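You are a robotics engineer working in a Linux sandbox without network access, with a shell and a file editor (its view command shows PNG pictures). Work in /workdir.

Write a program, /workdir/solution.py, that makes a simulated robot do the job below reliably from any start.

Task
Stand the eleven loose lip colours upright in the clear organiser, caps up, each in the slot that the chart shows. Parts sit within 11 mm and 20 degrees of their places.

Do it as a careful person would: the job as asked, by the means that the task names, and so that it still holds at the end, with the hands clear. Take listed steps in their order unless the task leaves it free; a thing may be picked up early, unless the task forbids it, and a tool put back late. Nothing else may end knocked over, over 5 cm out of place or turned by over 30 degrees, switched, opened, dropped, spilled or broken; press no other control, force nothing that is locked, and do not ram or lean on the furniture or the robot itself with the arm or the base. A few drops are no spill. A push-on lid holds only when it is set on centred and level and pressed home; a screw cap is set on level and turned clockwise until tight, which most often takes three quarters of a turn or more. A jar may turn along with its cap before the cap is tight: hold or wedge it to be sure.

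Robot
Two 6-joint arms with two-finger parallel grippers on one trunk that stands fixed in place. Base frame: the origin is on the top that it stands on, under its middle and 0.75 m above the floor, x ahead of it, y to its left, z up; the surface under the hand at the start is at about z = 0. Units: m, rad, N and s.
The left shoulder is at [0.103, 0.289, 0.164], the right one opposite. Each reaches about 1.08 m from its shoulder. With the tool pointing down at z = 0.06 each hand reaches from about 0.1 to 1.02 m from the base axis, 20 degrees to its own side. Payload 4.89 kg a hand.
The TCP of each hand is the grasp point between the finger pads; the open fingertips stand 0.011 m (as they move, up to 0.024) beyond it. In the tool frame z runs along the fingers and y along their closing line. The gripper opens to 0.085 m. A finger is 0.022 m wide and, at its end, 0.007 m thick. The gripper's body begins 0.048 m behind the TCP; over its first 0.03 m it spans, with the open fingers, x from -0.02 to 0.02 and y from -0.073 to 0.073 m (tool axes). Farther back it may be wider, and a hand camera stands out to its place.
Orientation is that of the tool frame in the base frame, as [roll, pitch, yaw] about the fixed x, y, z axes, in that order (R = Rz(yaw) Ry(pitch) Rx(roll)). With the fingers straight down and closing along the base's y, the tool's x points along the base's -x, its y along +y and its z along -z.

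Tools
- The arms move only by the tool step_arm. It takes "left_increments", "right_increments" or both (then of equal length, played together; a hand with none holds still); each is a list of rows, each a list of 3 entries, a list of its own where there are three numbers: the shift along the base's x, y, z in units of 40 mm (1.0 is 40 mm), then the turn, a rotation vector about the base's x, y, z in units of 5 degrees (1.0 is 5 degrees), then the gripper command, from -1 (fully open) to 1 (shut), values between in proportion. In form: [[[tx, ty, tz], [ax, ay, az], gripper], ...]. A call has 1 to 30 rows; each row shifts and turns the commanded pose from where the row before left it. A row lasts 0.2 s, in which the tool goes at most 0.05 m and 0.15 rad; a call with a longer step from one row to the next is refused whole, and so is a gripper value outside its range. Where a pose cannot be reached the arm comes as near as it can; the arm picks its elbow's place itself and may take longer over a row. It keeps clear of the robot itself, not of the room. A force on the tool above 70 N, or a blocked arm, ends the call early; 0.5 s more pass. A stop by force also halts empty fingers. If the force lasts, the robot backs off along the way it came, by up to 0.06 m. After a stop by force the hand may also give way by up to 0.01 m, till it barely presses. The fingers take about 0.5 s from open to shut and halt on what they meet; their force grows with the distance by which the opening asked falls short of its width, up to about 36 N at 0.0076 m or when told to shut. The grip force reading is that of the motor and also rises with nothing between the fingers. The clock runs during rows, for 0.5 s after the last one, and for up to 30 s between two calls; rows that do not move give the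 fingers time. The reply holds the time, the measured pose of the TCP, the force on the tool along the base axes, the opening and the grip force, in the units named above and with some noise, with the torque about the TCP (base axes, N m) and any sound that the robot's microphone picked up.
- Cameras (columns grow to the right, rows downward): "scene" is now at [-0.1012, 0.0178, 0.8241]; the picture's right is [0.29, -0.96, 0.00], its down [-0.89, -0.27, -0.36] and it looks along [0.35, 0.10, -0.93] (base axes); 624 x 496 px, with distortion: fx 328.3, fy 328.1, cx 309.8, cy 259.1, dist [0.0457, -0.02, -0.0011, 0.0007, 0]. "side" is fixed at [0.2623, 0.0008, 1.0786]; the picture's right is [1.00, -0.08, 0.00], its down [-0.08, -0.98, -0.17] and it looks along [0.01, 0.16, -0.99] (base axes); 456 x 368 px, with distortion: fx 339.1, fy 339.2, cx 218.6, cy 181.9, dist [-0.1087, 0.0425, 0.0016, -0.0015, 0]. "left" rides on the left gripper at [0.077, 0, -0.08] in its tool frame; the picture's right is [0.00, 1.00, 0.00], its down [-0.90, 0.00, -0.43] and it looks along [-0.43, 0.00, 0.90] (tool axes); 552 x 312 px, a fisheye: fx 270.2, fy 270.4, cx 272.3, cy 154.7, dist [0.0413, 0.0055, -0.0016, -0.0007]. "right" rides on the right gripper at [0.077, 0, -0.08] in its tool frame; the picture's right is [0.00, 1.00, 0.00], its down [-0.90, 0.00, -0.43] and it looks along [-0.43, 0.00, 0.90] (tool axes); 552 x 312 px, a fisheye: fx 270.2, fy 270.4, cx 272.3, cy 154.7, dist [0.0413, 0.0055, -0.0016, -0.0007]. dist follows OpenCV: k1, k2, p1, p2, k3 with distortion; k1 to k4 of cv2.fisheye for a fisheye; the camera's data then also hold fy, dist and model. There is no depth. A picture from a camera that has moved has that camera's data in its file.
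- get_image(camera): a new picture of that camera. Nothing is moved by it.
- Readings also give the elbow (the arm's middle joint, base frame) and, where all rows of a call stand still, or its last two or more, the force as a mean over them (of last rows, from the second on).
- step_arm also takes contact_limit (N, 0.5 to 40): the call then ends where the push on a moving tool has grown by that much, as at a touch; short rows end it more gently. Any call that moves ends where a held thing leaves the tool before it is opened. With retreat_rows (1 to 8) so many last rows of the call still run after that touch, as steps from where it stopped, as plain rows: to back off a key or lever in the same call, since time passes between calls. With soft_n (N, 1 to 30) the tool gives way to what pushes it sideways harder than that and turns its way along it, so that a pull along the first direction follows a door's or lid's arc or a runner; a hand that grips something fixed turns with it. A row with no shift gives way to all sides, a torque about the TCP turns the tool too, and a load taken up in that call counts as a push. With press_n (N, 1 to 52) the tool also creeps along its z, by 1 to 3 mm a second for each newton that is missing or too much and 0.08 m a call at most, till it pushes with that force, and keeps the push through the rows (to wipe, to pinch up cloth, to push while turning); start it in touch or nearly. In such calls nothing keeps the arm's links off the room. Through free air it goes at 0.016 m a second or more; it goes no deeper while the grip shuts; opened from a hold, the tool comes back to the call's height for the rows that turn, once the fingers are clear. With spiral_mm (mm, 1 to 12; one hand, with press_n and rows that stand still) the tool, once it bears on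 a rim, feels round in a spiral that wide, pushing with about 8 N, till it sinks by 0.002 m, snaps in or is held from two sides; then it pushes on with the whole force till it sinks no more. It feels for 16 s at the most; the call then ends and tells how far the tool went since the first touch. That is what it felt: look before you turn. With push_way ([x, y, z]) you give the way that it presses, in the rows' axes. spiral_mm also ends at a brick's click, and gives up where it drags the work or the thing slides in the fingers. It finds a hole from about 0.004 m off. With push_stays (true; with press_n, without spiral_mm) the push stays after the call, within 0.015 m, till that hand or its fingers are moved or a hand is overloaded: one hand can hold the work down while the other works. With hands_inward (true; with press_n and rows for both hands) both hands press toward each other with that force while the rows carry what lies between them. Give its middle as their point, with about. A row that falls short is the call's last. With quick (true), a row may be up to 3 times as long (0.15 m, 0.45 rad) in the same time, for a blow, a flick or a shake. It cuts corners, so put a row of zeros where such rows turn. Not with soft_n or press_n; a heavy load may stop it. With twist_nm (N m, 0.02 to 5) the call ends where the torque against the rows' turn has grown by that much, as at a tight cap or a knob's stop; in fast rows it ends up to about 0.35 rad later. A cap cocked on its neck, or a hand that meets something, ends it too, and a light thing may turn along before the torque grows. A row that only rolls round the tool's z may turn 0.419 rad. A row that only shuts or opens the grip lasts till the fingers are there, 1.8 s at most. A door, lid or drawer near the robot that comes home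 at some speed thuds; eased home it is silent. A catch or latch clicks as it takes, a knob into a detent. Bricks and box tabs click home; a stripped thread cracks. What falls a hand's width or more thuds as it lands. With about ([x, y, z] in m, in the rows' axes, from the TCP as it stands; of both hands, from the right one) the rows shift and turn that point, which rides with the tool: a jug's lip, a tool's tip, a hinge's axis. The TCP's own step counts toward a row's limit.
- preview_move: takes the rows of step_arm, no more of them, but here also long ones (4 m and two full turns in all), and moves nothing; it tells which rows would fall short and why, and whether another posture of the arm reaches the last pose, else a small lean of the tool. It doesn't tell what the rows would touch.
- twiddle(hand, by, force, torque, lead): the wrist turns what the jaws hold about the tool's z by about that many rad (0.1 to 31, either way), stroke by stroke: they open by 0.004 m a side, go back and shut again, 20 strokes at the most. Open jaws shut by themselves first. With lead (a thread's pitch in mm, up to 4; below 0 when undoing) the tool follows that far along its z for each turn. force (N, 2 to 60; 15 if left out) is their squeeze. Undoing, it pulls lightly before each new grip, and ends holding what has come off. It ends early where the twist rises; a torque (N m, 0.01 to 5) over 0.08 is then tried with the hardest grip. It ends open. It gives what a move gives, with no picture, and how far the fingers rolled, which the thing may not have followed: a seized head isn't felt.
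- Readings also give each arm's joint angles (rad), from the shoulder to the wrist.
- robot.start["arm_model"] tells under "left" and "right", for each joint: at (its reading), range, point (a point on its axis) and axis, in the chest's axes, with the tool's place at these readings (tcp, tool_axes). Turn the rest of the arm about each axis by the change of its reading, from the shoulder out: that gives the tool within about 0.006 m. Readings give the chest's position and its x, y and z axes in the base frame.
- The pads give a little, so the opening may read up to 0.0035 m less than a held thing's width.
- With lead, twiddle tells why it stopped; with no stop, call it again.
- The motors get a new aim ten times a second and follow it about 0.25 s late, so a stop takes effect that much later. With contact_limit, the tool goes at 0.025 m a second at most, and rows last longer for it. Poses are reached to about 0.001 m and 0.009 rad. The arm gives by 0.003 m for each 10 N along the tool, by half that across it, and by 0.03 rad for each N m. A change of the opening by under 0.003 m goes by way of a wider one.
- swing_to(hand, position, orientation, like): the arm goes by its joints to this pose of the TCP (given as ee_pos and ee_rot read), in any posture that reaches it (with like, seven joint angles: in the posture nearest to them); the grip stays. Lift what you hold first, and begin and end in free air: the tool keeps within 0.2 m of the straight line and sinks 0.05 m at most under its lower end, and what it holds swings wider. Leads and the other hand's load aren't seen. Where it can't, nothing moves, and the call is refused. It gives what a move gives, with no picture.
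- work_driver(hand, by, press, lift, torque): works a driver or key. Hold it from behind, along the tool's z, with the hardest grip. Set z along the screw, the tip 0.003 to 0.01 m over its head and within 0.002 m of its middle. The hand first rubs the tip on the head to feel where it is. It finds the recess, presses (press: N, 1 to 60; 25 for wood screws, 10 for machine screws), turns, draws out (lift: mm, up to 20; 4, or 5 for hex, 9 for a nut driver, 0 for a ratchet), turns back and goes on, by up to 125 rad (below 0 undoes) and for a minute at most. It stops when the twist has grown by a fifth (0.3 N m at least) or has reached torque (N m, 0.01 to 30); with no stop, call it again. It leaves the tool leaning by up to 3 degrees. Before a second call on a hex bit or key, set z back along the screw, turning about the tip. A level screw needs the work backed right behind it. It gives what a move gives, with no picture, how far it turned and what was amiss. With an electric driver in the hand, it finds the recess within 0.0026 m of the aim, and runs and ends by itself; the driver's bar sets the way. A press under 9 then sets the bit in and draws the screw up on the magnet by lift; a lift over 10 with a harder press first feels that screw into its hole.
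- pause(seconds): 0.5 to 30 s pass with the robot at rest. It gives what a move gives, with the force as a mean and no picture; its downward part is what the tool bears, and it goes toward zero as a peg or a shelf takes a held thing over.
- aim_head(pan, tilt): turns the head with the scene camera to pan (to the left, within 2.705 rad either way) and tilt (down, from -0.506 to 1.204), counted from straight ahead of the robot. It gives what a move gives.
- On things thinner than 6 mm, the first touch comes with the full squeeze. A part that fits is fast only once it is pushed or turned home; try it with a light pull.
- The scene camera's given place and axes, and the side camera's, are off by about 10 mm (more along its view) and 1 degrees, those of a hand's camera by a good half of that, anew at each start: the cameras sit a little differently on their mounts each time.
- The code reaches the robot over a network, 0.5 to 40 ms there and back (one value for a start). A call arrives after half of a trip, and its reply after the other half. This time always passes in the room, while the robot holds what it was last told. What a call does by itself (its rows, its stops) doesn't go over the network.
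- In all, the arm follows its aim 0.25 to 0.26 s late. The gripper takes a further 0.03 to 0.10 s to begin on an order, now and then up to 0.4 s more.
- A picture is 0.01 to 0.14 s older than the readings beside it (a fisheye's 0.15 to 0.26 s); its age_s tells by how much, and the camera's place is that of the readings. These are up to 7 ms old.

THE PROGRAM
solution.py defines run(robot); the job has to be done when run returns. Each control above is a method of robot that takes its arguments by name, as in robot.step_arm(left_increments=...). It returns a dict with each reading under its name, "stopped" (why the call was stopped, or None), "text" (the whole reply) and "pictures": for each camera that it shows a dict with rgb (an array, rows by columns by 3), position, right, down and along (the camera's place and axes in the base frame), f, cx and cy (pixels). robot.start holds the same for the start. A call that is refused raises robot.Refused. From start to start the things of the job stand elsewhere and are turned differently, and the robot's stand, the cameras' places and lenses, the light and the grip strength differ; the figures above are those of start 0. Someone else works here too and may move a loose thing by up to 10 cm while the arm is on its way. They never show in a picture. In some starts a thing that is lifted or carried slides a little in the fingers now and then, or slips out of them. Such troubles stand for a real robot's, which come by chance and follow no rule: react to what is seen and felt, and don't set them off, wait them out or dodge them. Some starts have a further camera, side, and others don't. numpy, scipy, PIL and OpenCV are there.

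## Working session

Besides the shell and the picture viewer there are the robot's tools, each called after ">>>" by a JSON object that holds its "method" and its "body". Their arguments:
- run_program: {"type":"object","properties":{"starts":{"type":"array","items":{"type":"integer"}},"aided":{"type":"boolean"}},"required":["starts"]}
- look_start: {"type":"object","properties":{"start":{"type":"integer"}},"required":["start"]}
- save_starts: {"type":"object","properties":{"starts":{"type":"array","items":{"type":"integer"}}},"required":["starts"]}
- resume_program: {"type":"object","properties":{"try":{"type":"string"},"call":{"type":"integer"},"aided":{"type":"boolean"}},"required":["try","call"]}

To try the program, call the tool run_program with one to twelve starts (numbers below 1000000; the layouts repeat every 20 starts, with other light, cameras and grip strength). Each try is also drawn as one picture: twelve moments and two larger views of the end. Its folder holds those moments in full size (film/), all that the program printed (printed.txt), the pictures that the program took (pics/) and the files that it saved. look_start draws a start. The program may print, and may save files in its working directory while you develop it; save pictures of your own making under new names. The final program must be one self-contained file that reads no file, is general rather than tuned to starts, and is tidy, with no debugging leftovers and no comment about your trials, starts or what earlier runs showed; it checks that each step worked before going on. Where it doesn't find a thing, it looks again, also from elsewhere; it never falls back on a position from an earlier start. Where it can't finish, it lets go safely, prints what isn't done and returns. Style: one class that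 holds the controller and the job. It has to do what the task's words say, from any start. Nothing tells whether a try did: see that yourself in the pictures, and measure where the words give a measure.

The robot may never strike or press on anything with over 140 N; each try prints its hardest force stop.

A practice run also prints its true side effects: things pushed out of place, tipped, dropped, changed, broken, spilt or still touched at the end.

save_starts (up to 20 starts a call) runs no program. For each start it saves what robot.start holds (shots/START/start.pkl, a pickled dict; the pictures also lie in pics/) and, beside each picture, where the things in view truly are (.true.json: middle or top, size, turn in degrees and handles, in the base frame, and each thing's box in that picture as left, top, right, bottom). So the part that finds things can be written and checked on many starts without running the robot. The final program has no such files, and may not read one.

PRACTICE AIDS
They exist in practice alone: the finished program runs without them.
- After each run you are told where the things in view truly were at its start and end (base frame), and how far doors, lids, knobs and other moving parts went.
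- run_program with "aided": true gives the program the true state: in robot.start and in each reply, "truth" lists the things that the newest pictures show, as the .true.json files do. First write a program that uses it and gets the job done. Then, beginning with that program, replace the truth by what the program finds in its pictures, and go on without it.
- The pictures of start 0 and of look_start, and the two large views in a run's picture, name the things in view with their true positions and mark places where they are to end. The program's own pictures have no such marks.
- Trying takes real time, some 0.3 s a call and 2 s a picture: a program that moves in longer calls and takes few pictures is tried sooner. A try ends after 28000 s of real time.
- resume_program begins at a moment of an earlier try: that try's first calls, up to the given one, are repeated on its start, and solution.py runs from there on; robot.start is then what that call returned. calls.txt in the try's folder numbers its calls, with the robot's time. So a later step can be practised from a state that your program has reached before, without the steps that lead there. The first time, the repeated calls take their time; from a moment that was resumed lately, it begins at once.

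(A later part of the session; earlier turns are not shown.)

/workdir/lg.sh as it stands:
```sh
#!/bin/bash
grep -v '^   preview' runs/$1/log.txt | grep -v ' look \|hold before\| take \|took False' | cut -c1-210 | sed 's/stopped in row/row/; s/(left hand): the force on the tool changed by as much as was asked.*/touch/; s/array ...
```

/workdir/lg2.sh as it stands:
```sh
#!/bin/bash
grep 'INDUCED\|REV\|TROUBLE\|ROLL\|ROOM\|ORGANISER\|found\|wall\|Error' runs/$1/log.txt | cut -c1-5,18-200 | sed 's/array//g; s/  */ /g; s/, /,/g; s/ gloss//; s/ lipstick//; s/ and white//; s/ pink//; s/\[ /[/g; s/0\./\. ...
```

>>> {"method": "run_program", "body": {"starts": [19,33,36,37,38,39], "aided": true}}

```text
start 19: the program ran to its end; ended at 1277 s after 870 calls; force stops 0; side effects: none; picture: runs/026_start19/film.png
truly, at the start (base frame, m): slim nude lip gloss middle [0.25, -0.162, 0.007], turned -96.0 degrees; coral lip gloss middle [0.276, -0.269, 0.007], turned -93.0 degrees; spare mauve lip gloss middle [0.254, 0.026, 0.008], turned -91.0 degrees; rose lip gloss middle [0.226, 0.107, 0.007], turned -78.0 degrees; grey lip gloss middle [0.271, -0.024, 0.008], turned -90.0 degrees; lilac lip gloss middle [0.269, -0.308, 0.008], turned -81.0 degrees; black lipstick middle [0.242, -0.06, 0.014], turned -70.0 degrees; blush pink lip gloss middle [0.229, -0.212, 0.009], turned -87.0 degrees; yellow lip gloss middle [0.237, 0.161, 0.011], turned -100.0 degrees; spare cherry lip gloss middle [0.265, -0.118, 0.008], turned -87.0 degrees; red and white lipstick middle [0.317, 0.186, 0.015], turned 30.0 degrees; grey-blue click pen button middle [0.598, 0.277, 0.168], slid to -0.0 (shut 0.0, open 0.005); white and lime pen button middle [0.614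, 0.263, 0.166], slid to -0.0 (shut 0.0, open 0.005); gold pen cap middle [0.618, 0.246, 0.148], turned -59.0 degrees; lilac highlighter pen cap middle [0.57, 0.215, 0.123], turned -58.0 degrees; black gel pen cap middle [0.615, 0.23, 0.138], turned -59.0 degrees
truly, at the end (base frame, m): slim nude lip gloss middle [0.374, -0.1, 0.05], turned 79.0 degrees; coral lip gloss middle [0.372, -0.127, 0.042], turned 52.0 degrees; spare mauve lip gloss middle [0.375, -0.152, 0.045], turned 88.0 degrees; rose lip gloss middle [0.375, -0.18, 0.043], turned 132.0 degrees; grey lip gloss middle [0.376, -0.205, 0.03], turned 123.0 degrees; lilac lip gloss middle [0.378, -0.23, 0.044], turned 141.0 degrees; black lipstick middle [0.349, -0.1, 0.017], turned -60.0 degrees; blush pink lip gloss middle [0.347, -0.126, 0.033], turned 67.0 degrees; yellow lip gloss middle [0.349, -0.153, 0.032], turned 136.0 degrees; spare cherry lip gloss middle [0.35, -0.205, 0.04], turned 68.0 degrees; red and white lipstick middle [0.35, -0.23, 0.018], turned -20.0 degrees; slim nude lip gloss wand middle [0.374, -0.1, 0.079], turned 79.0 degrees; beige square lip gloss wand middle [0.427, -0.1, 0.103], turned -90.0 degrees; plum lip gloss wand middle [0.427, -0.122, 0.103], turned -90.0 degrees; square dusty pink lip gloss wand middle [0.402, -0.1, 0.079], turned -88.0 degrees; dark teal lip gloss wand middle [0.427, -0.147, 0.103], turned -90.0 degrees
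truly, parts that move: grey-blue click pen button slides from 0 (shut) to 5 (open) mm: -0 at the start, -0 to -0 on the way, -0 at the end; white and lime pen button slides from 0 (shut) to 5 (open) mm: -0 at the start, -0 to -0 on the way, -0 at the end
All eleven stand in their slots.
troubles 4 clock 1276.9 real 2060

start 33: the program ran to its end; ended at 1194 s after 799 calls; force stops 0; side effects: none; picture: runs/026_start33/film.png
truly, at the start (base frame, m): slim nude lip gloss middle [0.245, -0.166, 0.007], turned -90.0 degrees; coral lip gloss middle [0.248, -0.249, 0.007], turned -93.0 degrees; spare mauve lip gloss middle [0.231, 0.041, 0.008], turned -80.0 degrees; rose lip gloss middle [0.252, 0.103, 0.007], turned -100.0 degrees; grey lip gloss middle [0.245, -0.024, 0.008], turned -104.0 degrees; lilac lip gloss middle [0.231, -0.31, 0.008], turned -93.0 degrees; black lipstick middle [0.311, -0.05, 0.014], turned -167.0 degrees; blush pink lip gloss middle [0.23, -0.207, 0.009], turned -98.0 degrees; yellow lip gloss middle [0.237, 0.161, 0.011], turned -91.0 degrees; spare cherry lip gloss middle [0.239, -0.114, 0.008], turned -111.0 degrees; red and white lipstick middle [0.399, 0.129, 0.015], turned -137.0 degrees; lilac highlighter pen cap middle [0.57, 0.215, 0.123], turned -58.0 degrees; white and lime pen button middle [0.614, 0.263, 0.166], slid to -0.0 (shut 0.0, open 0.005); grey-capped pen cap middle [0.557, 0.226, 0.119], turned -59.0 degrees; green-capped pen cap middle [0.552, 0.242, 0.123], turned -59.0 degrees; gold pen cap middle [0.618, 0.246, 0.148], turned -59.0 degrees
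truly, at the end (base frame, m): slim nude lip gloss middle [0.374, -0.1, 0.05], turned -15.0 degrees; coral lip gloss middle [0.373, -0.127, 0.042], turned 56.0 degrees; spare mauve lip gloss middle [0.375, -0.152, 0.045], turned -124.0 degrees; rose lip gloss middle [0.376, -0.178, 0.043], turned 90.0 degrees; grey lip gloss middle [0.375, -0.206, 0.03], turned 125.0 degrees; lilac lip gloss middle [0.379, -0.23, 0.044], turned 132.0 degrees; black lipstick middle [0.348, -0.102, 0.017], turned -172.0 degrees; blush pink lip gloss middle [0.312, 0.017, 0.009], turned 164.0 degrees; yellow lip gloss middle [0.348, -0.154, 0.032], turned 90.0 degrees; spare cherry lip gloss middle [0.349, -0.205, 0.04], turned 71.0 degrees; red and white lipstick middle [0.35, -0.232, 0.018], turned -157.0 degrees; slim nude lip gloss wand middle [0.374, -0.1, 0.079], turned -15.0 degrees; beige square lip gloss wand middle [0.426, -0.101, 0.103], turned -90.0 degrees; square dusty pink lip gloss wand middle [0.4, -0.101, 0.079], turned -90.0 degrees; dark teal lip gloss wand middle [0.427, -0.148, 0.103], turned -90.0 degrees; coral lip gloss wand middle [0.373, -0.127, 0.067], turned 56.0 degrees
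truly, parts that move: white and lime pen button slides from 0 (shut) to 5 (open) mm: -0 at the start, -0 to -0 on the way, -0 at the end
Not standing in their slots: pale pink gloss.
troubles 11 clock 1194.1 real 1940

start 36: the program ran to its end; ended at 1617 s after 1073 calls; force stops 0; side effects: none; picture: runs/026_start36/film.png
truly, at the start (base frame, m): slim nude lip gloss middle [0.258, -0.124, 0.007], turned -96.0 degrees; coral lip gloss middle [0.28, -0.221, 0.007], turned -95.0 degrees; spare mauve lip gloss middle [0.243, 0.082, 0.008], turned -77.0 degrees; rose lip gloss middle [0.245, 0.172, 0.007], turned -90.0 degrees; grey lip gloss middle [0.236, 0.021, 0.008], turned -84.0 degrees; lilac lip gloss middle [0.271, -0.26, 0.008], turned -86.0 degrees; black lipstick middle [0.285, -0.027, 0.014], turned 107.0 degrees; blush pink lip gloss middle [0.276, -0.18, 0.009], turned -99.0 degrees; yellow lip gloss middle [0.242, 0.21, 0.011], turned -91.0 degrees; spare cherry lip gloss middle [0.271, -0.067, 0.008], turned -95.0 degrees; red and white lipstick middle [0.363, 0.251, 0.015], turned 66.0 degrees; grey-blue click pen button middle [0.598, 0.326, 0.168], slid to -0.0 (shut 0.0, open 0.005); white and lime pen button middle [0.614, 0.313, 0.166], slid to -0.0 (shut 0.0, open 0.005); mint pen cap middle [0.566, 0.321, 0.13], turned -59.0 degrees; green-capped pen cap middle [0.552, 0.292, 0.123], turned -59.0 degrees; gold pen cap middle [0.618, 0.296, 0.148], turned -59.0 degrees
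truly, at the end (base frame, m): slim nude lip gloss middle [0.374, -0.049, 0.05], turned -8.0 degrees; coral lip gloss middle [0.374, -0.077, 0.042], turned -28.0 degrees; spare mauve lip gloss middle [0.375, -0.103, 0.045], turned 56.0 degrees; rose lip gloss middle [0.376, -0.129, 0.043], turned 92.0 degrees; grey lip gloss middle [0.375, -0.154, 0.03], turned 126.0 degrees; lilac lip gloss middle [0.377, -0.18, 0.044], turned -5.0 degrees; black lipstick middle [0.348, -0.05, 0.017], turned 102.0 degrees; blush pink lip gloss middle [0.349, -0.077, 0.033], turned 22.0 degrees; yellow lip gloss middle [0.351, -0.103, 0.032], turned 141.0 degrees; spare cherry lip gloss middle [0.348, -0.154, 0.04], turned 70.0 degrees; red and white lipstick middle [0.351, -0.179, 0.018], turned -14.0 degrees; slim nude lip gloss wand middle [0.374, -0.049, 0.079], turned -8.0 degrees; beige square lip gloss wand middle [0.427, -0.05, 0.103], turned -90.0 degrees; plum lip gloss wand middle [0.427, -0.072, 0.103], turned -90.0 degrees; square dusty pink lip gloss wand middle [0.401, -0.051, 0.079], turned -90.0 degrees; dark teal lip gloss wand middle [0.428, -0.097, 0.103], turned -90.0 degrees
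truly, parts that move: grey-blue click pen button slides from 0 (shut) to 5 (open) mm: -0 at the start, -0 to -0 on the way, -0 at the end; white and lime pen button slides from 0 (shut) to 5 (open) mm: -0 at the start, -0 to -0 on the way, -0 at the end
All eleven stand in their slots.
troubles 11 clock 1616.6 real 2615

start 37: the program ran to its end; ended at 1332 s after 891 calls; force stops 0; side effects: none; picture: runs/026_start37/film.png
truly, at the start (base frame, m): slim nude lip gloss middle [0.187, -0.105, 0.007], turned -92.0 degrees; coral lip gloss middle [0.214, -0.203, 0.007], turned -88.0 degrees; spare mauve lip gloss middle [0.183, 0.079, 0.008], turned -103.0 degrees; rose lip gloss middle [0.195, 0.172, 0.007], turned -90.0 degrees; grey lip gloss middle [0.234, 0.028, 0.008], turned -89.0 degrees; lilac lip gloss middle [0.211, -0.261, 0.008], turned -85.0 degrees; black lipstick middle [0.249, -0.029, 0.014], turned 34.0 degrees; blush pink lip gloss middle [0.191, -0.163, 0.009], turned -82.0 degrees; yellow lip gloss middle [0.184, 0.21, 0.011], turned -85.0 degrees; spare cherry lip gloss middle [0.194, -0.069, 0.008], turned -93.0 degrees; red and white lipstick middle [0.222, 0.131, 0.015], turned -39.0 degrees; grey-blue click pen button middle [0.548, 0.326, 0.168], slid to -0.0 (shut 0.0, open 0.005); white and lime pen button middle [0.564, 0.313, 0.166], slid to -0.0 (shut 0.0, open 0.005); mint pen cap middle [0.516, 0.321, 0.13], turned -59.0 degrees; green-capped pen cap middle [0.502, 0.292, 0.123], turned -59.0 degrees; gold pen cap middle [0.568, 0.296, 0.148], turned -59.0 degrees
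truly, at the end (base frame, m): slim nude lip gloss middle [0.324, -0.05, 0.05], turned -104.0 degrees; coral lip gloss middle [0.324, -0.077, 0.042], turned 55.0 degrees; spare mauve lip gloss middle [0.326, -0.104, 0.045], turned 55.0 degrees; rose lip gloss middle [0.325, -0.128, 0.043], turned 89.0 degrees; grey lip gloss middle [0.326, -0.153, 0.03], turned 125.0 degrees; lilac lip gloss middle [0.327, -0.179, 0.044], turned 85.0 degrees; black lipstick middle [0.392, 0.055, 0.01], turned -179.0 degrees; blush pink lip gloss middle [0.299, -0.075, 0.033], turned -140.0 degrees; yellow lip gloss middle [0.299, -0.103, 0.032], turned 81.0 degrees; spare cherry lip gloss middle [0.3, -0.156, 0.04], turned 75.0 degrees; red and white lipstick middle [0.299, -0.182, 0.018], turned -76.0 degrees; slim nude lip gloss wand middle [0.324, -0.05, 0.079], turned -104.0 degrees; beige square lip gloss wand middle [0.376, -0.051, 0.103], turned -90.0 degrees; plum lip gloss wand middle [0.377, -0.073, 0.103], turned -90.0 degrees; square dusty pink lip gloss wand middle [0.35, -0.051, 0.079], turned -90.0 degrees; dark teal lip gloss wand middle [0.377, -0.097, 0.103], turned -90.0 degrees
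truly, parts that move: grey-blue click pen button slides from 0 (shut) to 5 (open) mm: -0 at the start, -0 to -0 on the way, -0 at the end; white and lime pen button slides from 0 (shut) to 5 (open) mm: -0 at the start, -0 to -0 on the way, -0 at the end
Not standing in their slots: black lipstick.
troubles 12 clock 1332.4 real 2110

start 38: the program ran to its end; ended at 1436 s after 923 calls; force stops 0; side effects: none; picture: runs/026_start38/film.png
truly, at the start (base frame, m): slim nude lip gloss middle [0.24, -0.118, 0.007], turned -88.0 degrees; coral lip gloss middle [0.233, -0.21, 0.007], turned -89.0 degrees; spare mauve lip gloss middle [0.237, 0.084, 0.008], turned -99.0 degrees; rose lip gloss middle [0.226, 0.171, 0.007], turned -104.0 degrees; grey lip gloss middle [0.304, 0.038, 0.008], turned -77.0 degrees; lilac lip gloss middle [0.261, -0.247, 0.008], turned -88.0 degrees; black lipstick middle [0.295, -0.024, 0.014], turned -29.0 degrees; blush pink lip gloss middle [0.241, -0.159, 0.009], turned -99.0 degrees; yellow lip gloss middle [0.23, 0.22, 0.011], turned -89.0 degrees; spare cherry lip gloss middle [0.274, -0.074, 0.008], turned -92.0 degrees; red and white lipstick middle [0.406, 0.231, 0.015], turned -122.0 degrees; green-capped pen cap middle [0.552, 0.292, 0.123], turned -59.0 degrees; grey-blue click pen button middle [0.598, 0.327, 0.168], slid to -0.0 (shut 0.0, open 0.005); grey-capped pen cap middle [0.556, 0.276, 0.119], turned -59.0 degrees; lilac highlighter pen cap middle [0.57, 0.265, 0.123], turned -58.0 degrees; white and lime pen button middle [0.614, 0.313, 0.166], slid to -0.0 (shut 0.0, open 0.005)
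truly, at the end (base frame, m): slim nude lip gloss middle [0.373, -0.05, 0.05], turned 77.0 degrees; coral lip gloss middle [0.375, -0.075, 0.042], turned 144.0 degrees; spare mauve lip gloss middle [0.375, -0.102, 0.045], turned 56.0 degrees; rose lip gloss middle [0.381, -0.126, 0.043], turned 45.0 degrees; grey lip gloss middle [0.375, -0.152, 0.03], turned 116.0 degrees; lilac lip gloss middle [0.377, -0.18, 0.044], turned 18.0 degrees; black lipstick middle [0.348, -0.05, 0.017], turned -40.0 degrees; blush pink lip gloss middle [0.347, -0.076, 0.033], turned 137.0 degrees; yellow lip gloss middle [0.351, -0.1, 0.032], turned 135.0 degrees; spare cherry lip gloss middle [0.349, -0.154, 0.04], turned 163.0 degrees; red and white lipstick middle [0.35, -0.18, 0.018], turned -172.0 degrees; slim nude lip gloss wand middle [0.373, -0.05, 0.079], turned 77.0 degrees; beige square lip gloss wand middle [0.427, -0.05, 0.103], turned -90.0 degrees; plum lip gloss wand middle [0.427, -0.072, 0.103], turned -90.0 degrees; square dusty pink lip gloss wand middle [0.401, -0.051, 0.079], turned -90.0 degrees; dark teal lip gloss wand middle [0.427, -0.097, 0.103], turned -90.0 degrees
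truly, parts that move: grey-blue click pen button slides from 0 (shut) to 5 (open) mm: -0 at the start, -0 to -0 on the way, -0 at the end; white and lime pen button slides from 0 (shut) to 5 (open) mm: -0 at the start, -0 to -0 on the way, -0 at the end
All eleven stand in their slots.
troubles 6 clock 1435.6 real 2305

start 39: the program ran to its end; ended at 1202 s after 801 calls; force stops 0; side effects: none; picture: runs/026_start39/film.png
truly, at the start (base frame, m): slim nude lip gloss middle [0.25, -0.162, 0.007], turned -96.0 degrees; coral lip gloss middle [0.276, -0.269, 0.007], turned -93.0 degrees; spare mauve lip gloss middle [0.254, 0.026, 0.008], turned -91.0 degrees; rose lip gloss middle [0.226, 0.107, 0.007], turned -78.0 degrees; grey lip gloss middle [0.271, -0.024, 0.008], turned -90.0 degrees; lilac lip gloss middle [0.269, -0.308, 0.008], turned -81.0 degrees; black lipstick middle [0.242, -0.06, 0.014], turned -70.0 degrees; blush pink lip gloss middle [0.228, -0.212, 0.009], turned -87.0 degrees; yellow lip gloss middle [0.237, 0.161, 0.011], turned -100.0 degrees; spare cherry lip gloss middle [0.265, -0.118, 0.008], turned -87.0 degrees; red and white lipstick middle [0.317, 0.186, 0.015], turned 30.0 degrees; grey-blue click pen button middle [0.598, 0.276, 0.168], slid to -0.0 (shut 0.0, open 0.005); white and lime pen button middle [0.614, 0.263, 0.166], slid to -0.0 (shut 0.0, open 0.005); green-capped pen cap middle [0.552, 0.242, 0.123], turned -59.0 degrees; mint pen cap middle [0.566, 0.271, 0.13], turned -59.0 degrees; grey-capped pen cap middle [0.557, 0.226, 0.119], turned -59.0 degrees
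truly, at the end (base frame, m): slim nude lip gloss middle [0.373, -0.101, 0.05], turned 76.0 degrees; coral lip gloss middle [0.374, -0.126, 0.042], turned 55.0 degrees; spare mauve lip gloss middle [0.374, -0.153, 0.045], turned 89.0 degrees; rose lip gloss middle [0.374, -0.178, 0.043], turned 147.0 degrees; grey lip gloss middle [0.376, -0.205, 0.03], turned 126.0 degrees; lilac lip gloss middle [0.377, -0.229, 0.044], turned 176.0 degrees; black lipstick middle [0.347, -0.102, 0.017], turned -59.0 degrees; blush pink lip gloss middle [0.347, -0.127, 0.033], turned 116.0 degrees; yellow lip gloss middle [0.349, -0.154, 0.032], turned 135.0 degrees; spare cherry lip gloss middle [0.349, -0.205, 0.04], turned 70.0 degrees; red and white lipstick middle [0.349, -0.231, 0.018], turned -19.0 degrees; slim nude lip gloss wand middle [0.373, -0.101, 0.079], turned 76.0 degrees; beige square lip gloss wand middle [0.426, -0.101, 0.103], turned -90.0 degrees; plum lip gloss wand middle [0.427, -0.123, 0.103], turned -90.0 degrees; square dusty pink lip gloss wand middle [0.4, -0.101, 0.079], turned -90.0 degrees; dark teal lip gloss wand middle [0.427, -0.148, 0.103], turned -90.0 degrees
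truly, parts that move: grey-blue click pen button slides from 0 (shut) to 5 (open) mm: -0 at the start, -0 to -0 on the way, -0 at the end; white and lime pen button slides from 0 (shut) to 5 (open) mm: -0 at the start, -0 to -0 on the way, -0 at the end
All eleven stand in their slots.
troubles 5 clock 1202.4 real 1896
```

```bash
cd /workdir; for s in 33 37; do echo "== $s"; ./lg2.sh 026_start$s | head -60; done; echo == 38; ./lg2.sh 026_start38 | grep -i 'rose\|INDUCED' | head -20; grep -l Traceback runs/026_*/log.txt
```

```text
== 33
 100 ! pale is not where it was
 104 found pale true [-106,-42,9] t90 err [-2.0,-4.0,.0]
 133 INDUCED pale 4 5
 135 ! pale left fingers
 160 REV pale off true [23,40,40] t47 err [-2.0,-.1,.5]
 160 found pale true [23,40,40] t47 err [-2.0,-.1,.5]
 184 REV pale off true [23,40,40] t47 err [-1.5,-.0,-.1]
 263 INDUCED mauve 2 4
 265 ! mauve left fingers
 290 REV mauve desk true [-33,35,8] t90 err [-.7,-.1,-.5]
 290 found mauve true [-33,35,8] t90 err [-.7,-.1,-.5]
 314 REV mauve desk true [-33,35,8] t90 err [-.5,-.2,-.5]
 413 INDUCED nude 18 22
 415 ! nude left fingers
 420 found nude true [59,144,7] t90 err [-18.0,-1.3,-.5]
 424 MAKE ROOM nude
 446 ROLL nude [.354 -.022 .006] [1. .02 .]
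 447 ! fingers have no room at nude
 480 INDUCED grey 5 8
 482 ! grey left fingers
 507 REV grey PLACED true [39,-40,30] t0 err [-.1,.6,.0]
 507 found grey PLACED true [39,-40,30] t0 err [-.1,.6,.0]
 517 INDUCED lilac 5 17
 519 ! lilac left fingers
 523 found lilac true [-81,-64,8] t89 err [.5,.0,1.0]
 554 INDUCED lilac 0 8
 556 ! lilac left fingers
 581 REV lilac off true [42,-64,44] t0 err [14.4,7.3,18.5]
 581 found lilac true [42,-64,44] t0 err [14.4,7.3,18.5]
 605 REV lilac PLACED true [42,-64,44] t0 err [-2.9,-1.5,.0]
 694 ! there is no way to slot of pale
 709 ! there is no way to slot of pale
 724 ! there is no way to slot of pale
== 37
 116 ! left arm did not get where it was sent
 133 INDUCED black 1 4
 135 ! black left fingers
 160 REV black desk true [-16,65,14] t0 err [-.3,.5,.0]
 160 found black true [-16,65,14] t0 err [-.3,.5,.0]
 184 REV black desk true [-16,65,14] t0 err [-.6,.7,.0]
 221 INDUCED mauve 20 22
 223 ! mauve left fingers
 248 REV mauve desk true [-50,-8,8] t90 err [-.6,.4,-.5]
 248 found mauve true [-50,-8,8] t90 err [-.6,.4,-.5]
 276 ! mauve left fingers
 281 found mauve true [-13,183,8] t90 err [-.4,-1.8,-.5]
 390 INDUCED grey 5 5
 392 ! grey left fingers
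 417 REV grey PLACED true [39,-37,30] t0 err [-.3,-1.4,.0]
 417 found grey PLACED true [39,-37,30] t0 err [-.3,-1.4,.0]
 484 INDUCED coral 18 24
 486 ! coral left fingers
 511 REV coral desk true [40,108,7] t90 err [-1.0,.8,.0]
 511 found coral true [40,108,7] t90 err [-1.0,.8,.0]
 535 REV coral desk true [40,108,7] t90 err [-1.3,1.0,.0]
 582 wall .09499999999999999
 582 INDUCED nude 0 0
 584 ! nude left fingers
 609 REV nude desk true [-39,-18,7] t90 err [-.2,.4,-.5]
 609 found nude true [-39,-18,7] t90 err [-.2,.4,-.5]
 664 INDUCED pale 2 5
 666 ! pale left fingers
 691 REV pale desk true [-26,67,9] t90 err [-.1,-1.2,.0]
 691 found pale true [-26,67,9] t90 err [-.1,-1.2,.0]
 715 REV pale desk true [-26,67,9] t90 err [-1.0,-1.5,.0]
 763 ! lilac left fingers
 768 found lilac true [-29,17,8] t89 err [.4,-.5,1.0]
 792 REV lilac desk true [-29,17,8] t89 err [.3,-1.0,1.0]
 832 MAKE ROOM black
 832 ROLL black [.373 .039 .01] [-.03 1. .]
 843 ROLL black [.388 .041 .01] [-.01 1. .]
 854 ROLL black [.393 .041 .01] [-.04 1. .]
 855 ! fingers have no room at black
 859 ROLL black [.393 .042 .01] [-.04 1. .]
 860 ! fingers have no room at black
 864 ROLL black [.392 .041 .01] [-.02 1. .]
 865 ! fingers have no room at black
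== 38
 91 INDUCED rose 24 29
 93 ! rose left fingers
 118 REV rose desk true [1,114,7] t90 err [-.4,.7,-.5]
 118 found rose true [1,114,7] t90 err [-.4,.7,-.5]
 142 REV rose desk true [1,114,7] t90 err [-.7,.8,-.5]
 277 INDUCED coral 23 28
 493 INDUCED cherry 22 25
 520 REV rose PLACED true [45,-10,43] t18 err [-5.5,-2.2,.0]
 610 INDUCED lilac 0 0
 706 INDUCED lilac 28 29
```

```bash
cd /workdir; ./lg.sh 026_start33 | awk '$1>=184 && $1<=262 || $1>=675' | cut -c1-165 | head -70; echo =====; ./lg.sh 026_start37 | awk '($1>=108 && $1<=118) || ($1>=184 && $1<=200) || $1>=822' | cut -c1-165 | head -60; grep -A3 -B3 'did not get where' runs/026_start37/log.txt | cut -c1-260 | head -12
```

```text
 stop 62 [0.3326,-0.2261,0.0745] [-0.8,0.4,0.4] row 4 touch
 stop 63 [0.3326,-0.2261,0.0744] [-0.7,0.5,0.8] row 3 touch
 stop 91 [0.3314,-0.0948,0.0727] [0.8,1.1,0.8] row 5 touch
 stop 92 [0.3313,-0.094,0.0729] [0.0,-1.0,1.1] row 3 touch
 stop 118 [0.3613,0.0242,0.028] [0.0,0.3,0.3] row 5 touch
 184 272.0 612 REV pale pink gloss off true [23,40,40] t47 err [-1.5,-0.0,-0.1]
 184 272.0 612 inspect pale pink gloss (([ 0.335,-0.126,0.02 ]),([0.74,0.02,0.67])) true [23,40,40] t47 err [-1.5,-0.0,-0.1]
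 191 298.1 643 took True [0.366,-0.125,0.12,1.123,22.403] w 0.0171
 stop 195 [0.3659,0.048,0.0319] [-1.0,-0.2,0.6] row 5 touch
 197 309.8 659 laid [0.365,0.047,0.062,75.206,-19.882]
 201 315.5 666 inspect rose gloss (([0.286,0.097,0.006]),([-0.98,0.19,0. ])) true [-84,268,7] t90 err [-0.5,0.7,-0.5]
 206 321.9 672 took True [0.239,0.106,0.026,-10.977,-0.0] w 0.0128
 stop 210 [0.3179,0.0751,0.0259] [0.4,0.7,-0.2] row 5 touch
 212 333.3 684 laid [0.317,0.075,0.056,-105.172,-0.0]
 216 341.8 694 inspect rose gloss (([0.306,0.027,0.006]),([0.25,0.97,0. ])) true [-21,227,7] t90 err [-0.1,-0.9,-0.5]
 221 347.1 699 took True [0.33,0.12,0.026,76.008,-44.805] w 0.0131
 225 353.4 708 hold true [-1,-10,82] t1 err [0.5,-1.3,-1.0]
 stop 230 [0.3556,-0.1783,0.1025] [0.5,0.2,1.0] row 6 touch
 stop 231 [0.3554,-0.178,0.1025] [0.9,0.0,-0.1] row 3 touch
 231 362.8 721 lowered [0.355,-0.178,0.102,-0.206,45.378] foot off [ 0.9 0.4 -1.3] axis [-0.003 -0.003 1. ] F [0.9,0.0,-0.1]
 235 366.9 726 placed rose gloss true [40,-12,43] t0 err [-1.3,-1.2,0.0]
 239 371.5 733 inspect mauve gloss (([0.267,0.047,0.008]),([-0.98,-0.17,0. ])) true [-105,206,8] t90 err [0.2,0.0,-0.5]
 244 378.0 741 took True [0.218,0.039,0.025,10.175,-0.401] w 0.0149
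 stop 248 [0.3166,0.0736,0.0253] [-0.8,-0.3,1.1] row 4 touch
 250 389.6 755 laid [0.317,0.074,0.055,-104.885,-0.286]
 254 397.9 764 inspect mauve gloss (([0.302,0.024,0.008]),([0.28,0.96,0. ])) true [-23,226,8] t90 err [-1.4,-1.7,-0.5]
 259 403.3 770 took True [0.33,0.122,0.027,74.404,-44.977] w 0.0154
 stop 324 [0.3286,0.1139,0.026] [-1.1,0.4,-1.0] row 4 touch
 stop 344 [0.3606,-0.1405,0.1089] [-1.0,-0.4,0.5] row 4 touch
 stop 345 [0.3599,-0.1407,0.1089] [-0.7,-0.2,1.0] row 3 touch
 stop 362 [0.316,0.0786,0.0257] [0.0,-0.6,-0.1] row 4 touch
 stop 383 [0.3574,-0.1146,0.1038] [0.1,0.0,0.1] row 5 touch
 stop 384 [0.3574,-0.1146,0.1038] [-0.3,0.2,1.3] row 2 touch
 stop 401 [0.3167,0.0743,0.0262] [-0.3,0.3,0.5] row 5 touch
 stop 440 [0.3605,0.0734,0.0248] [-0.6,0.7,0.8] row 5 touch
 stop 460 [0.3145,0.1254,0.0269] [0.1,0.7,1.2] row 4 touch
 stop 536 [0.3167,0.1258,0.0256] [0.0,-0.1,1.0] row 3 touch
 stop 618 [0.3166,0.1218,0.0259] [-0.5,-0.3,0.5] row 5 touch
 stop 640 [0.3314,-0.1524,0.0853] [-1.3,0.4,0.4] row 4 touch
 stop 641 [0.3313,-0.1524,0.0853] [0.7,-0.8,2.0] row 3 touch
 stop 658 [0.3162,0.1218,0.0258] [-0.1,-0.2,1.1] row 5 touch
 stop 680 [0.3319,-0.1971,0.1029] [0.2,-1.0,-0.6] row 6 touch
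 stop 681 [0.3315,-0.1972,0.1029] [-0.8,-0.1,0.6] row 3 touch
 681 1031.1 1727 lowered [0.332,-0.197,0.103,-20.087,45.206] foot off [ 0.3 0.5 -1.4] axis [-0.001 0.004 1. ] F [-0.8,-0.1,0.6]
 685 1035.2 1733 placed cherry gloss true [13,-40,40] t0 err [0.0,0.4,-0.5]
 689 1041.8 1742 inspect pale pink gloss (([0.35 ,0.034,0.009]),([0.25,0.97,0. ])) true [22,231,9] t90 err [-0.0,-2.9,0.0]
 694 1047.2 1748 took True [0.371,0.113,0.026,75.206,-44.92] w 0.0177
 694 1047.2 1748 TROUBLE there is no way to the slot of the pale pink gloss
 stop 698 [0.3301,0.0637,0.0256] [0.0,-0.3,-0.3] row 5 touch
 700 1055.8 1759 laid [0.329,0.062,0.055,75.206,-45.034]
 704 1059.0 1765 inspect pale pink gloss (([ 0.309,-0.016,0.009]),([0.23,0.97,0. ])) true [-19,180,9] t90 err [-1.3,-2.2,0.0]
 709 1064.7 1771 took True [0.326,0.062,0.028,76.409,-44.977] w 0.0176
 709 1064.7 1771 TROUBLE there is no way to the slot of the pale pink gloss
 stop 713 [0.3724,0.1122,0.0281] [0.4,-0.4,0.1] row 4 touch
 715 1073.5 1783 laid [0.371,0.112,0.058,75.321,-44.92]
 719 1076.8 1790 inspect pale pink gloss (([0.353,0.033,0.009]),([0.24,0.97,0. ])) true [24,230,9] t90 err [0.7,-3.0,0.0]
 724 1082.3 1795 took True [0.374,0.11,0.028,75.321,-44.92] w 0.0175
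 724 1082.3 1795 TROUBLE there is no way to the slot of the pale pink gloss
 stop 728 [0.325,0.0634,0.0272] [-0.3,0.3,0.5] row 3 touch
 730 1091.2 1807 laid [0.323,0.064,0.059,75.321,-45.206]
 735 1101.2 1820 inspect nude gloss (([ 0.354,-0.022,0.006]),([1. ,0.02,0. ])) true [59,144,7] t90 err [0.9,-0.0,-0.5]
 741 1113.2 1831 took True [0.34,-0.023,0.025,-178.682,-54.374] w 0.0132
 stop 745 [0.2741,0.0644,0.0252] [0.0,-0.1,0.8] row 4 touch
 747 1123.7 1847 laid [0.273,0.065,0.054,-124.996,-54.316]
 752 1133.9 1858 inspect nude gloss (([0.281,0.074,0.006]),([0.56,0.83,0. ])) true [-31,275,7] t90 err [-0.7,-1.1,-0.5]
 758 1140.1 1863 took True [0.348,0.172,0.026,55.783,-45.092] w 0.0131
 762 1146.8 1874 hold true [41,105,88] t0 err [-0.4,0.1,-1.3]
 stop 768 [0.3541,-0.0948,0.1257] [0.5,-0.4,0.6] row 6 touch
 stop 769 [0.3544,-0.0954,0.1255] [0.5,0.0,1.0] row 2 touch
 769 1157.2 1890 lowered [0.354,-0.095,0.126,-14.874,45.092] foot off [-0.1 -0.9 -1.5] axis [-0.003 0.001 1. ] F [0.5,0.0,1.0]
=====
 stop 64 [0.2835,-0.1751,0.078] [-0.3,1.1,1.7] row 4 touch
 stop 65 [0.2833,-0.1746,0.0779] [-0.6,0.1,1.8] row 3 touch
 stop 83 [0.3027,0.0451,0.0249] [0.2,0.1,0.3] row 5 touch
 stop 105 [0.3048,-0.1288,0.1039] [-0.2,-0.1,0.5] row 5 touch
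 stop 106 [0.3047,-0.1288,0.1039] [-1.1,-0.4,2.2] row 3 touch
 110 187.6 383 placed rose gloss true [38,-11,43] t0 err [0.5,-1.2,0.0]
 stop 116 [0.2024,0.0097,0.1166] [0.4,0.9,-0.1] ["left hand out of reach,approached as far as the arm can: row 10 (row 10: the arm would meet the robot's body; short
 116 193.7 393 inspect black lipstick (([ 0.248,-0.029,0. ]),([0.,0.,1.])) true [-38,87,14] t0 err [-0.8,0.0,0.0]
 116 193.7 393 TROUBLE the left arm did not get where it was sent
 184 271.4 566 REV black lipstick desk true [-16,65,14] t0 err [-0.6,0.7,0.0]
 184 271.4 566 inspect black lipstick (([ 0.27,-0.05,0. ]),([0.,0.,1.])) true [-16,65,14] t0 err [-0.6,0.7,0.0]
 189 291.2 590 took True [0.254,-0.046,0.07,-15.389,44.92] w 0.0193
 stop 193 [0.3362,0.1077,0.0281] [-0.3,-0.5,-0.5] row 4 touch
 195 304.6 610 laid [0.336,0.108,0.058,90.103,-45.206]
 199 311.0 619 inspect mauve gloss (([0.219,0.071,0.008]),([-0.97,0.23,0. ])) true [-104,195,8] t90 err [0.7,0.1,-0.5]
 stop 208 [0.2663,0.1241,0.025] [0.1,-0.9,0.2] row 4 touch
 stop 262 [0.2579,0.1137,0.0283] [-0.6,0.1,0.8] row 4 touch
 stop 275 [0.2805,0.0131,0.1238] [-0.5,0.2,-0.5] row 16 (left hand): the held thing left the tool; the commanded pose is now the measured one []
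 stop 294 [0.3107,0.1242,0.0255] [-1.0,0.5,0.4] row 5 touch
 stop 314 [0.3111,-0.0932,0.108] [0.0,-0.2,-0.1] row 6 touch
 stop 315 [0.311,-0.0931,0.108] [0.7,0.4,1.3] row 3 touch
 stop 332 [0.3124,0.127,0.0278] [-0.5,0.2,0.5] row 4 touch
 stop 356 [0.281,-0.099,0.0873] [-0.2,-0.6,1.3] row 5 touch
 stop 357 [0.2814,-0.0996,0.0869] [-1.2,0.6,0.9] row 3 touch
 stop 374 [0.3121,0.1239,0.0262] [-0.3,0.3,-0.4] row 5 touch
 stop 431 [0.3115,0.1253,0.0261] [0.2,0.5,1.1] row 5 touch
 stop 452 [0.2823,-0.1503,0.1039] [-0.1,-0.3,0.9] row 6 touch
 stop 453 [0.2828,-0.1501,0.1039] [-0.2,-0.5,1.6] row 3 touch
 stop 471 [0.3123,0.1252,0.0248] [0.7,-0.2,0.0] row 5 touch
 stop 545 [0.303,0.0854,0.0284] [-0.4,-0.8,1.1] row 5 touch
 stop 566 [0.3083,-0.0653,0.1065] [0.1,0.1,-0.3] row 5 touch
 stop 567 [0.3081,-0.0658,0.1066] [-0.5,0.3,1.0] row 2 touch
 stop 583 [0.2727,-0.1156,0.1194] [0.1,-0.5,0.4] ['heard: thud']
 stop 630 [0.3055,-0.0459,0.1259] [0.7,0.1,-0.3] row 5 touch
 stop 631 [0.3054,-0.0452,0.126] [1.1,0.9,1.6] row 3 touch
 stop 648 [0.3099,0.0743,0.0254] [0.1,0.1,0.7] row 5 touch
 stop 724 [0.3177,0.1473,0.0267] [-0.2,0.1,-0.7] row 4 touch
 stop 746 [0.2864,-0.0618,0.0836] [0.2,-0.4,1.1] row 6 touch
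 stop 747 [0.2863,-0.0617,0.0835] [-0.1,0.7,1.0] row 3 touch
 stop 762 [0.2284,-0.0631,0.0573] [0.1,0.4,-0.1] row 13 (left hand): the held thing left the tool; the commanded pose is now the measured one []
 stop 801 [0.3157,0.1342,0.0287] [0.4,-0.2,0.0] row 5 touch
 stop 823 [0.3114,-0.1926,0.1032] [-0.2,0.5,0.7] row 4 touch
 stop 824 [0.3113,-0.1922,0.1031] [0.2,-0.4,0.6] row 3 touch
 824 1227.7 1952 lowered [0.311,-0.192,0.103,40.084,44.977] foot off [ 0.1 0.1 -0.8] axis [-0.008 -0. 1. ] F [0.2,-0.4,0.6]
 828 1232.0 1959 placed lilac gloss true [40,-63,44] t0 err [-1.0,-1.6,0.0]
 832 1239.8 1970 inspect black lipstick (([0.373,0.039,0.01 ]),([-0.03,1. ,0. ])) true [86,168,10] t90 err [-0.0,0.9,-0.5]
 832 1239.8 1970 MAKE ROOM black lipstick
 832 1239.8 1970 ROLL black lipstick [0.373 0.039 0.01 ] [-0.03 1. 0. ]
 stop 836 [0.3669,0.049,0.0433] [-0.3,-0.7,0.0] row 17 touch
 stop 837 [0.367,0.0493,0.0433] [0.7,0.1,0.8] row 3 touch
 stop 838 [0.3985,0.0513,0.0434] [-0.4,-0.6,4.2] ['heard: pop']
 stop 839 [0.3982,0.052,0.0671] [0.3,0.2,-0.8] ['heard: snap']
 839 1256.7 1989 rolled [0.389 0.039 0.01 ] [0.398,0.052,0.067,1.925,-0.172]
 843 1263.1 1998 inspect black lipstick (([0.388,0.041,0.01 ]),([-0.01,1. ,0. ])) true [101,171,10] t90 err [-0.2,-0.1,-0.5]
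 843 1263.1 2000 MAKE ROOM black lipstick
 843 1263.1 2000 ROLL black lipstick [0.388 0.041 0.01 ] [-0.01 1. 0. ]
 stop 847 [0.3917,0.0511,0.0433] [-0.1,0.0,0.7] row 15 touch
 stop 848 [0.3917,0.0511,0.0433] [1.4,0.5,0.2] row 2 touch
 850 1278.3 2022 rolled [0.392 0.041 0.01 ] [0.399,0.051,0.067,0.779,-0.0]
 854 1285.2 2032 inspect black lipstick (([0.393,0.041,0.01 ]),([-0.04,1. ,0. ])) true [105,171,10] t90 err [0.2,0.1,-0.5]
 114  191.0  390 look 18 <genexpr> [0.203, 0.011, 0.116, -40.026, 45.092]
   stop 116 [0.2024, 0.0097, 0.1166] [0.4, 0.9, -0.1]  ["left hand out of reach, approached as far as the arm can: row 10 (row 10: the arm would meet the robot's body; short by 0.013 m and 0.122 rad)"]
 116  193.7  393 inspect black lipstick (array([ 0.248, -0.029,  0.   ]), array([0., 0., 1.])) true [-38, 87, 14] t0 err [-0.8, 0.0, 0.0]
 116  193.7  393 TROUBLE the left arm did not get where it was sent
 120  196.9  401 look 19 <genexpr> [0.204, 0.009, 0.117, -40.026, 45.034]
 124  201.6  410 look 20 <genexpr> [0.204, -0.067, 0.117, 40.485, 44.92]
 124  201.6  413 inspect black lipstick (array([ 0.249, -0.028,  0.   ]), array([0., 0., 1.])) true [-38, 87, 14] t0 err [-0.2, 0.9, 0.0]
```

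```bash
cd /workdir && ls && cat mk.sh && cat ed.py && wc -l dev/main.py && cmp dev/main.py dev/v7.py && grep -n "    def " dev/main.py
```

```text
__pycache__
aid1.py
base1.py
dev
ed.py
explib.py
fit0.py
lg.sh
lg2.sh
m.py
m2.py
mk.sh
mont.py
near.py
off.py
pics
rev.py
runs
shots
solution.py
start0
t.py
t2.py
t_hover.py
t_reg.py
t_sight.py
tmp
trk.py
up.py
vis0.py
#!/bin/bash
cd /workdir; cat dev/main.py > solution.py; for h in "$@"; do cat dev/$h.py >> solution.py; done; python -m py_compile solution.py
"""tiny editing helper: replace methods of dev/main.py by name"""
import re
P='/workdir/dev/main.py'
def span(s,name):
    m=re.search(r'^(    @\w+\n)?    def %s\('%name,s,re.M); assert m,name
    e=re.compile(r'^(    @|    def |    # -----|def )',re.M).search(s,m.end()); return m.start(),e.start()
def put(name,text):
    s=open(P).read(); a,b=span(s,name); t=text.strip('\n')
    open(P,'w').write(s[:a]+(t+'\n\n'+('\n' if s[b:].startswith('def ') else '') if t else '')+s[b:])
def after(name,text):
    s=open(P).read(); a,b=span(s,name); open(P,'w').write(s[:b]+text.strip('\n')+'\n\n'+s[b:])
def sub(old,new):
    s=open(P).read(); assert s.count(old)==1,(s.count(old),old); open(P,'w').write(s.replace(old,new))
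1513 dev/main.py
149:    def __init__(self, robot):
171:    def tool(self, hand="left"):
176:    def pose(self, hand="left"):
185:    def subdivide(path, step, turn):
193:    def grip_command(self, hand):
196:    def rows(self, path, step, turn, hand="left"):
204:    def play(self, rows, hand="left", **options):
221:    def move(self, path, step=BRISK, hand="left"):
227:    def slide(self, *legs, **options):
235:    def feel(self, point, step):
246:    def set_opening(self, width):
251:    def has(self, tube):
254:    def objection(self, path):
267:    def hand_boxes(opening):
272:    def tube_balls(foot, axis, radius, length, margin=0):
280:    def on_rim(self, row, column, organiser=None):
286:    def slot_floor(self, slot):
289:    def rim_grid(self, points):
294:    def is_behind_walls(self, points):
299:    def is_near_organiser(self, points, margin):
303:    def balls_of(self, tube, margin=0):
306:    def organiser_balls(self):
317:    def fixed_balls(self):
324:    def obstacles(self, but=None):
333:    def wrist(self, poses):
344:    def hand_gaps(self, poses, opening, centres, radii, most):
355:    def reach(self, poses):
366:    def clearance(self, poses, opening, balls, held=None):
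387:    def room(self, poses, opening, balls, held=None, floor=-.002):
393:    def finger_gap(self):
396:    def is_clear(self, path, balls, margin):
406:        def kept(values, plenty, slope):
412:    def route(self, goal, then=()):
435:    def travel(self, goal, then=()):
443:    def look(self, slack=1):
449:    def develop(self, picture, place, axes, opening, slack=1):
469:    def mask_fingers(self, view):
476:    def hide(self, view, points):
479:    def eye(self, view, mount=None):
483:    def project(self, view, points, mount=None):
491:    def rays(self, view, pixels):
496:    def viewpoint(target, yaw, tilt, distance):
500:    def look_at(self, target, yaw, tilt, distance, slack=1):
510:    def find_panel(self, views, drawing, lead, step, height, lean, xs, ys, yaws):
538:    def line_drawing(level, rising, inside):
543:    def find_rim(self, views, xs, ys, yaws):
551:    def find_rim_near(self, view, guess, reach):
555:    def rim_points(self, organiser, ahead=0):
562:    def rim_profiles(self, view, organiser, mount, reach):
572:    def rim_marks(self, view, organiser, mount, reach):
580:    def best_columns(self, views, organiser, mount):
587:    def fit_rim(self, views, first):
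592:        def errors(x):
607:    def follow_organiser(self, views):
621:    def locate_organiser(self, views):
639:    def find_chart(self, view):
648:    def chart_slots(self, view, chart):
665:    def read_chart(self):
683:    def probe(self, view, tube, feet, axes):
691:        def read(along, across, height):
700:    def match(self, view, tube, feet, axes, gap):
732:    def rate(self, views, tube, feet, axes, gap=.001):
737:    def refine(self, views, tube, foot, axis, shifts, swings=(), steps=(.002, .001, .0005, .00025)):
754:    def refine_on_desk(self, views, tube, foot, axis, **options):
760:    def seam_strength(self, view, tube, sighting):
768:    def on_open_desk(self, points):
776:    def is_on_desk(tube):
779:    def sightings(self, views, tube):
810:    def unobstructed(self, view):
819:    def overlap(tube, place, other, other_place):
826:    def follow(self, views, tube):
836:    def identify(self, views, least, doubted=None):
862:    def missing(self):
865:    def search(self, views=()):
893:    def unhidden(self, views, tube, point):
905:    def refine_freely(self, views, tube, foot, axis):
915:    def lowest_point(tube, feet, axes):
919:    def can_rest(self, tube, feet, axes, slack):
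930:    def colour_volume(self, views, band, grid):
940:    def places_by_colour(self, views, tube):
964:    def sightings_round_organiser(self, views, tube):
981:    def refine_upright(self, views, tube):
984:    def check_standing(self, views, tube):
998:    def settle(self, views, tube, seen):
1016:    def review(self, doubted=None, least=.36):
1036:    def close_views(self, tube):
1052:    def inspect(self, tube):
1084:    def cap_hold(tube):
1090:    def body_hold(self, tube, share, tilt, way):
1099:    def pose_for(hold, foot, axis, yaw):
1105:    def lying_pose(self, hold, foot, axis):
1110:    def best_grips(self, tube, poses, costs):
1125:    def points_left(axis):
1129:    def cap_grips(self, tube):
1140:    def body_grips(self, tube):
1147:    def any_grips(self, tube):
1152:    def take(self, tube, grips):
1177:    def held_place(self):
1182:    def let_go(self, play, retreat):
1187:    def lay_down(self):
1195:        def poses(hold, askew=0):
1215:    def gap(self, tube, balls, shift=0):
1220:    def roll_clear(self, tube):
1241:    def grips_without(self, tube, others):
1247:    def make_room(self, tube):
1268:    def seats(self, hold):
1271:    def seat_room(self, seats, tube, balls):
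1278:    def measure_seats(self):
1287:    def room_among(tube, others):
1291:    def open_seat(self, tube):
1304:    def next_tube(self):
1316:        def cost(k, done):
1323:        def least(done):
1326:        def rank(k):
1334:    def entries(self):
1351:    def tcp_for(self, foot):
1355:    def lower_into_slot(self):
1379:    def go_to_slot(self):
1393:    def insert(self):
1402:    def check_hold(self, view):
1412:    def check_slot(self, view, tube):
1420:    def clear_the_view(self):
1429:    def take_stock(self, back):
1442:    def is_slot_blocked(self, tube):
1447:    def put_away(self, tube):
1471:    def attempt(self, step, *arguments):
1480:    def set_down_anywhere(self):
1489:    def free_the_hand(self):
1494:    def withdraw(self):
1498:    def run(self):
```

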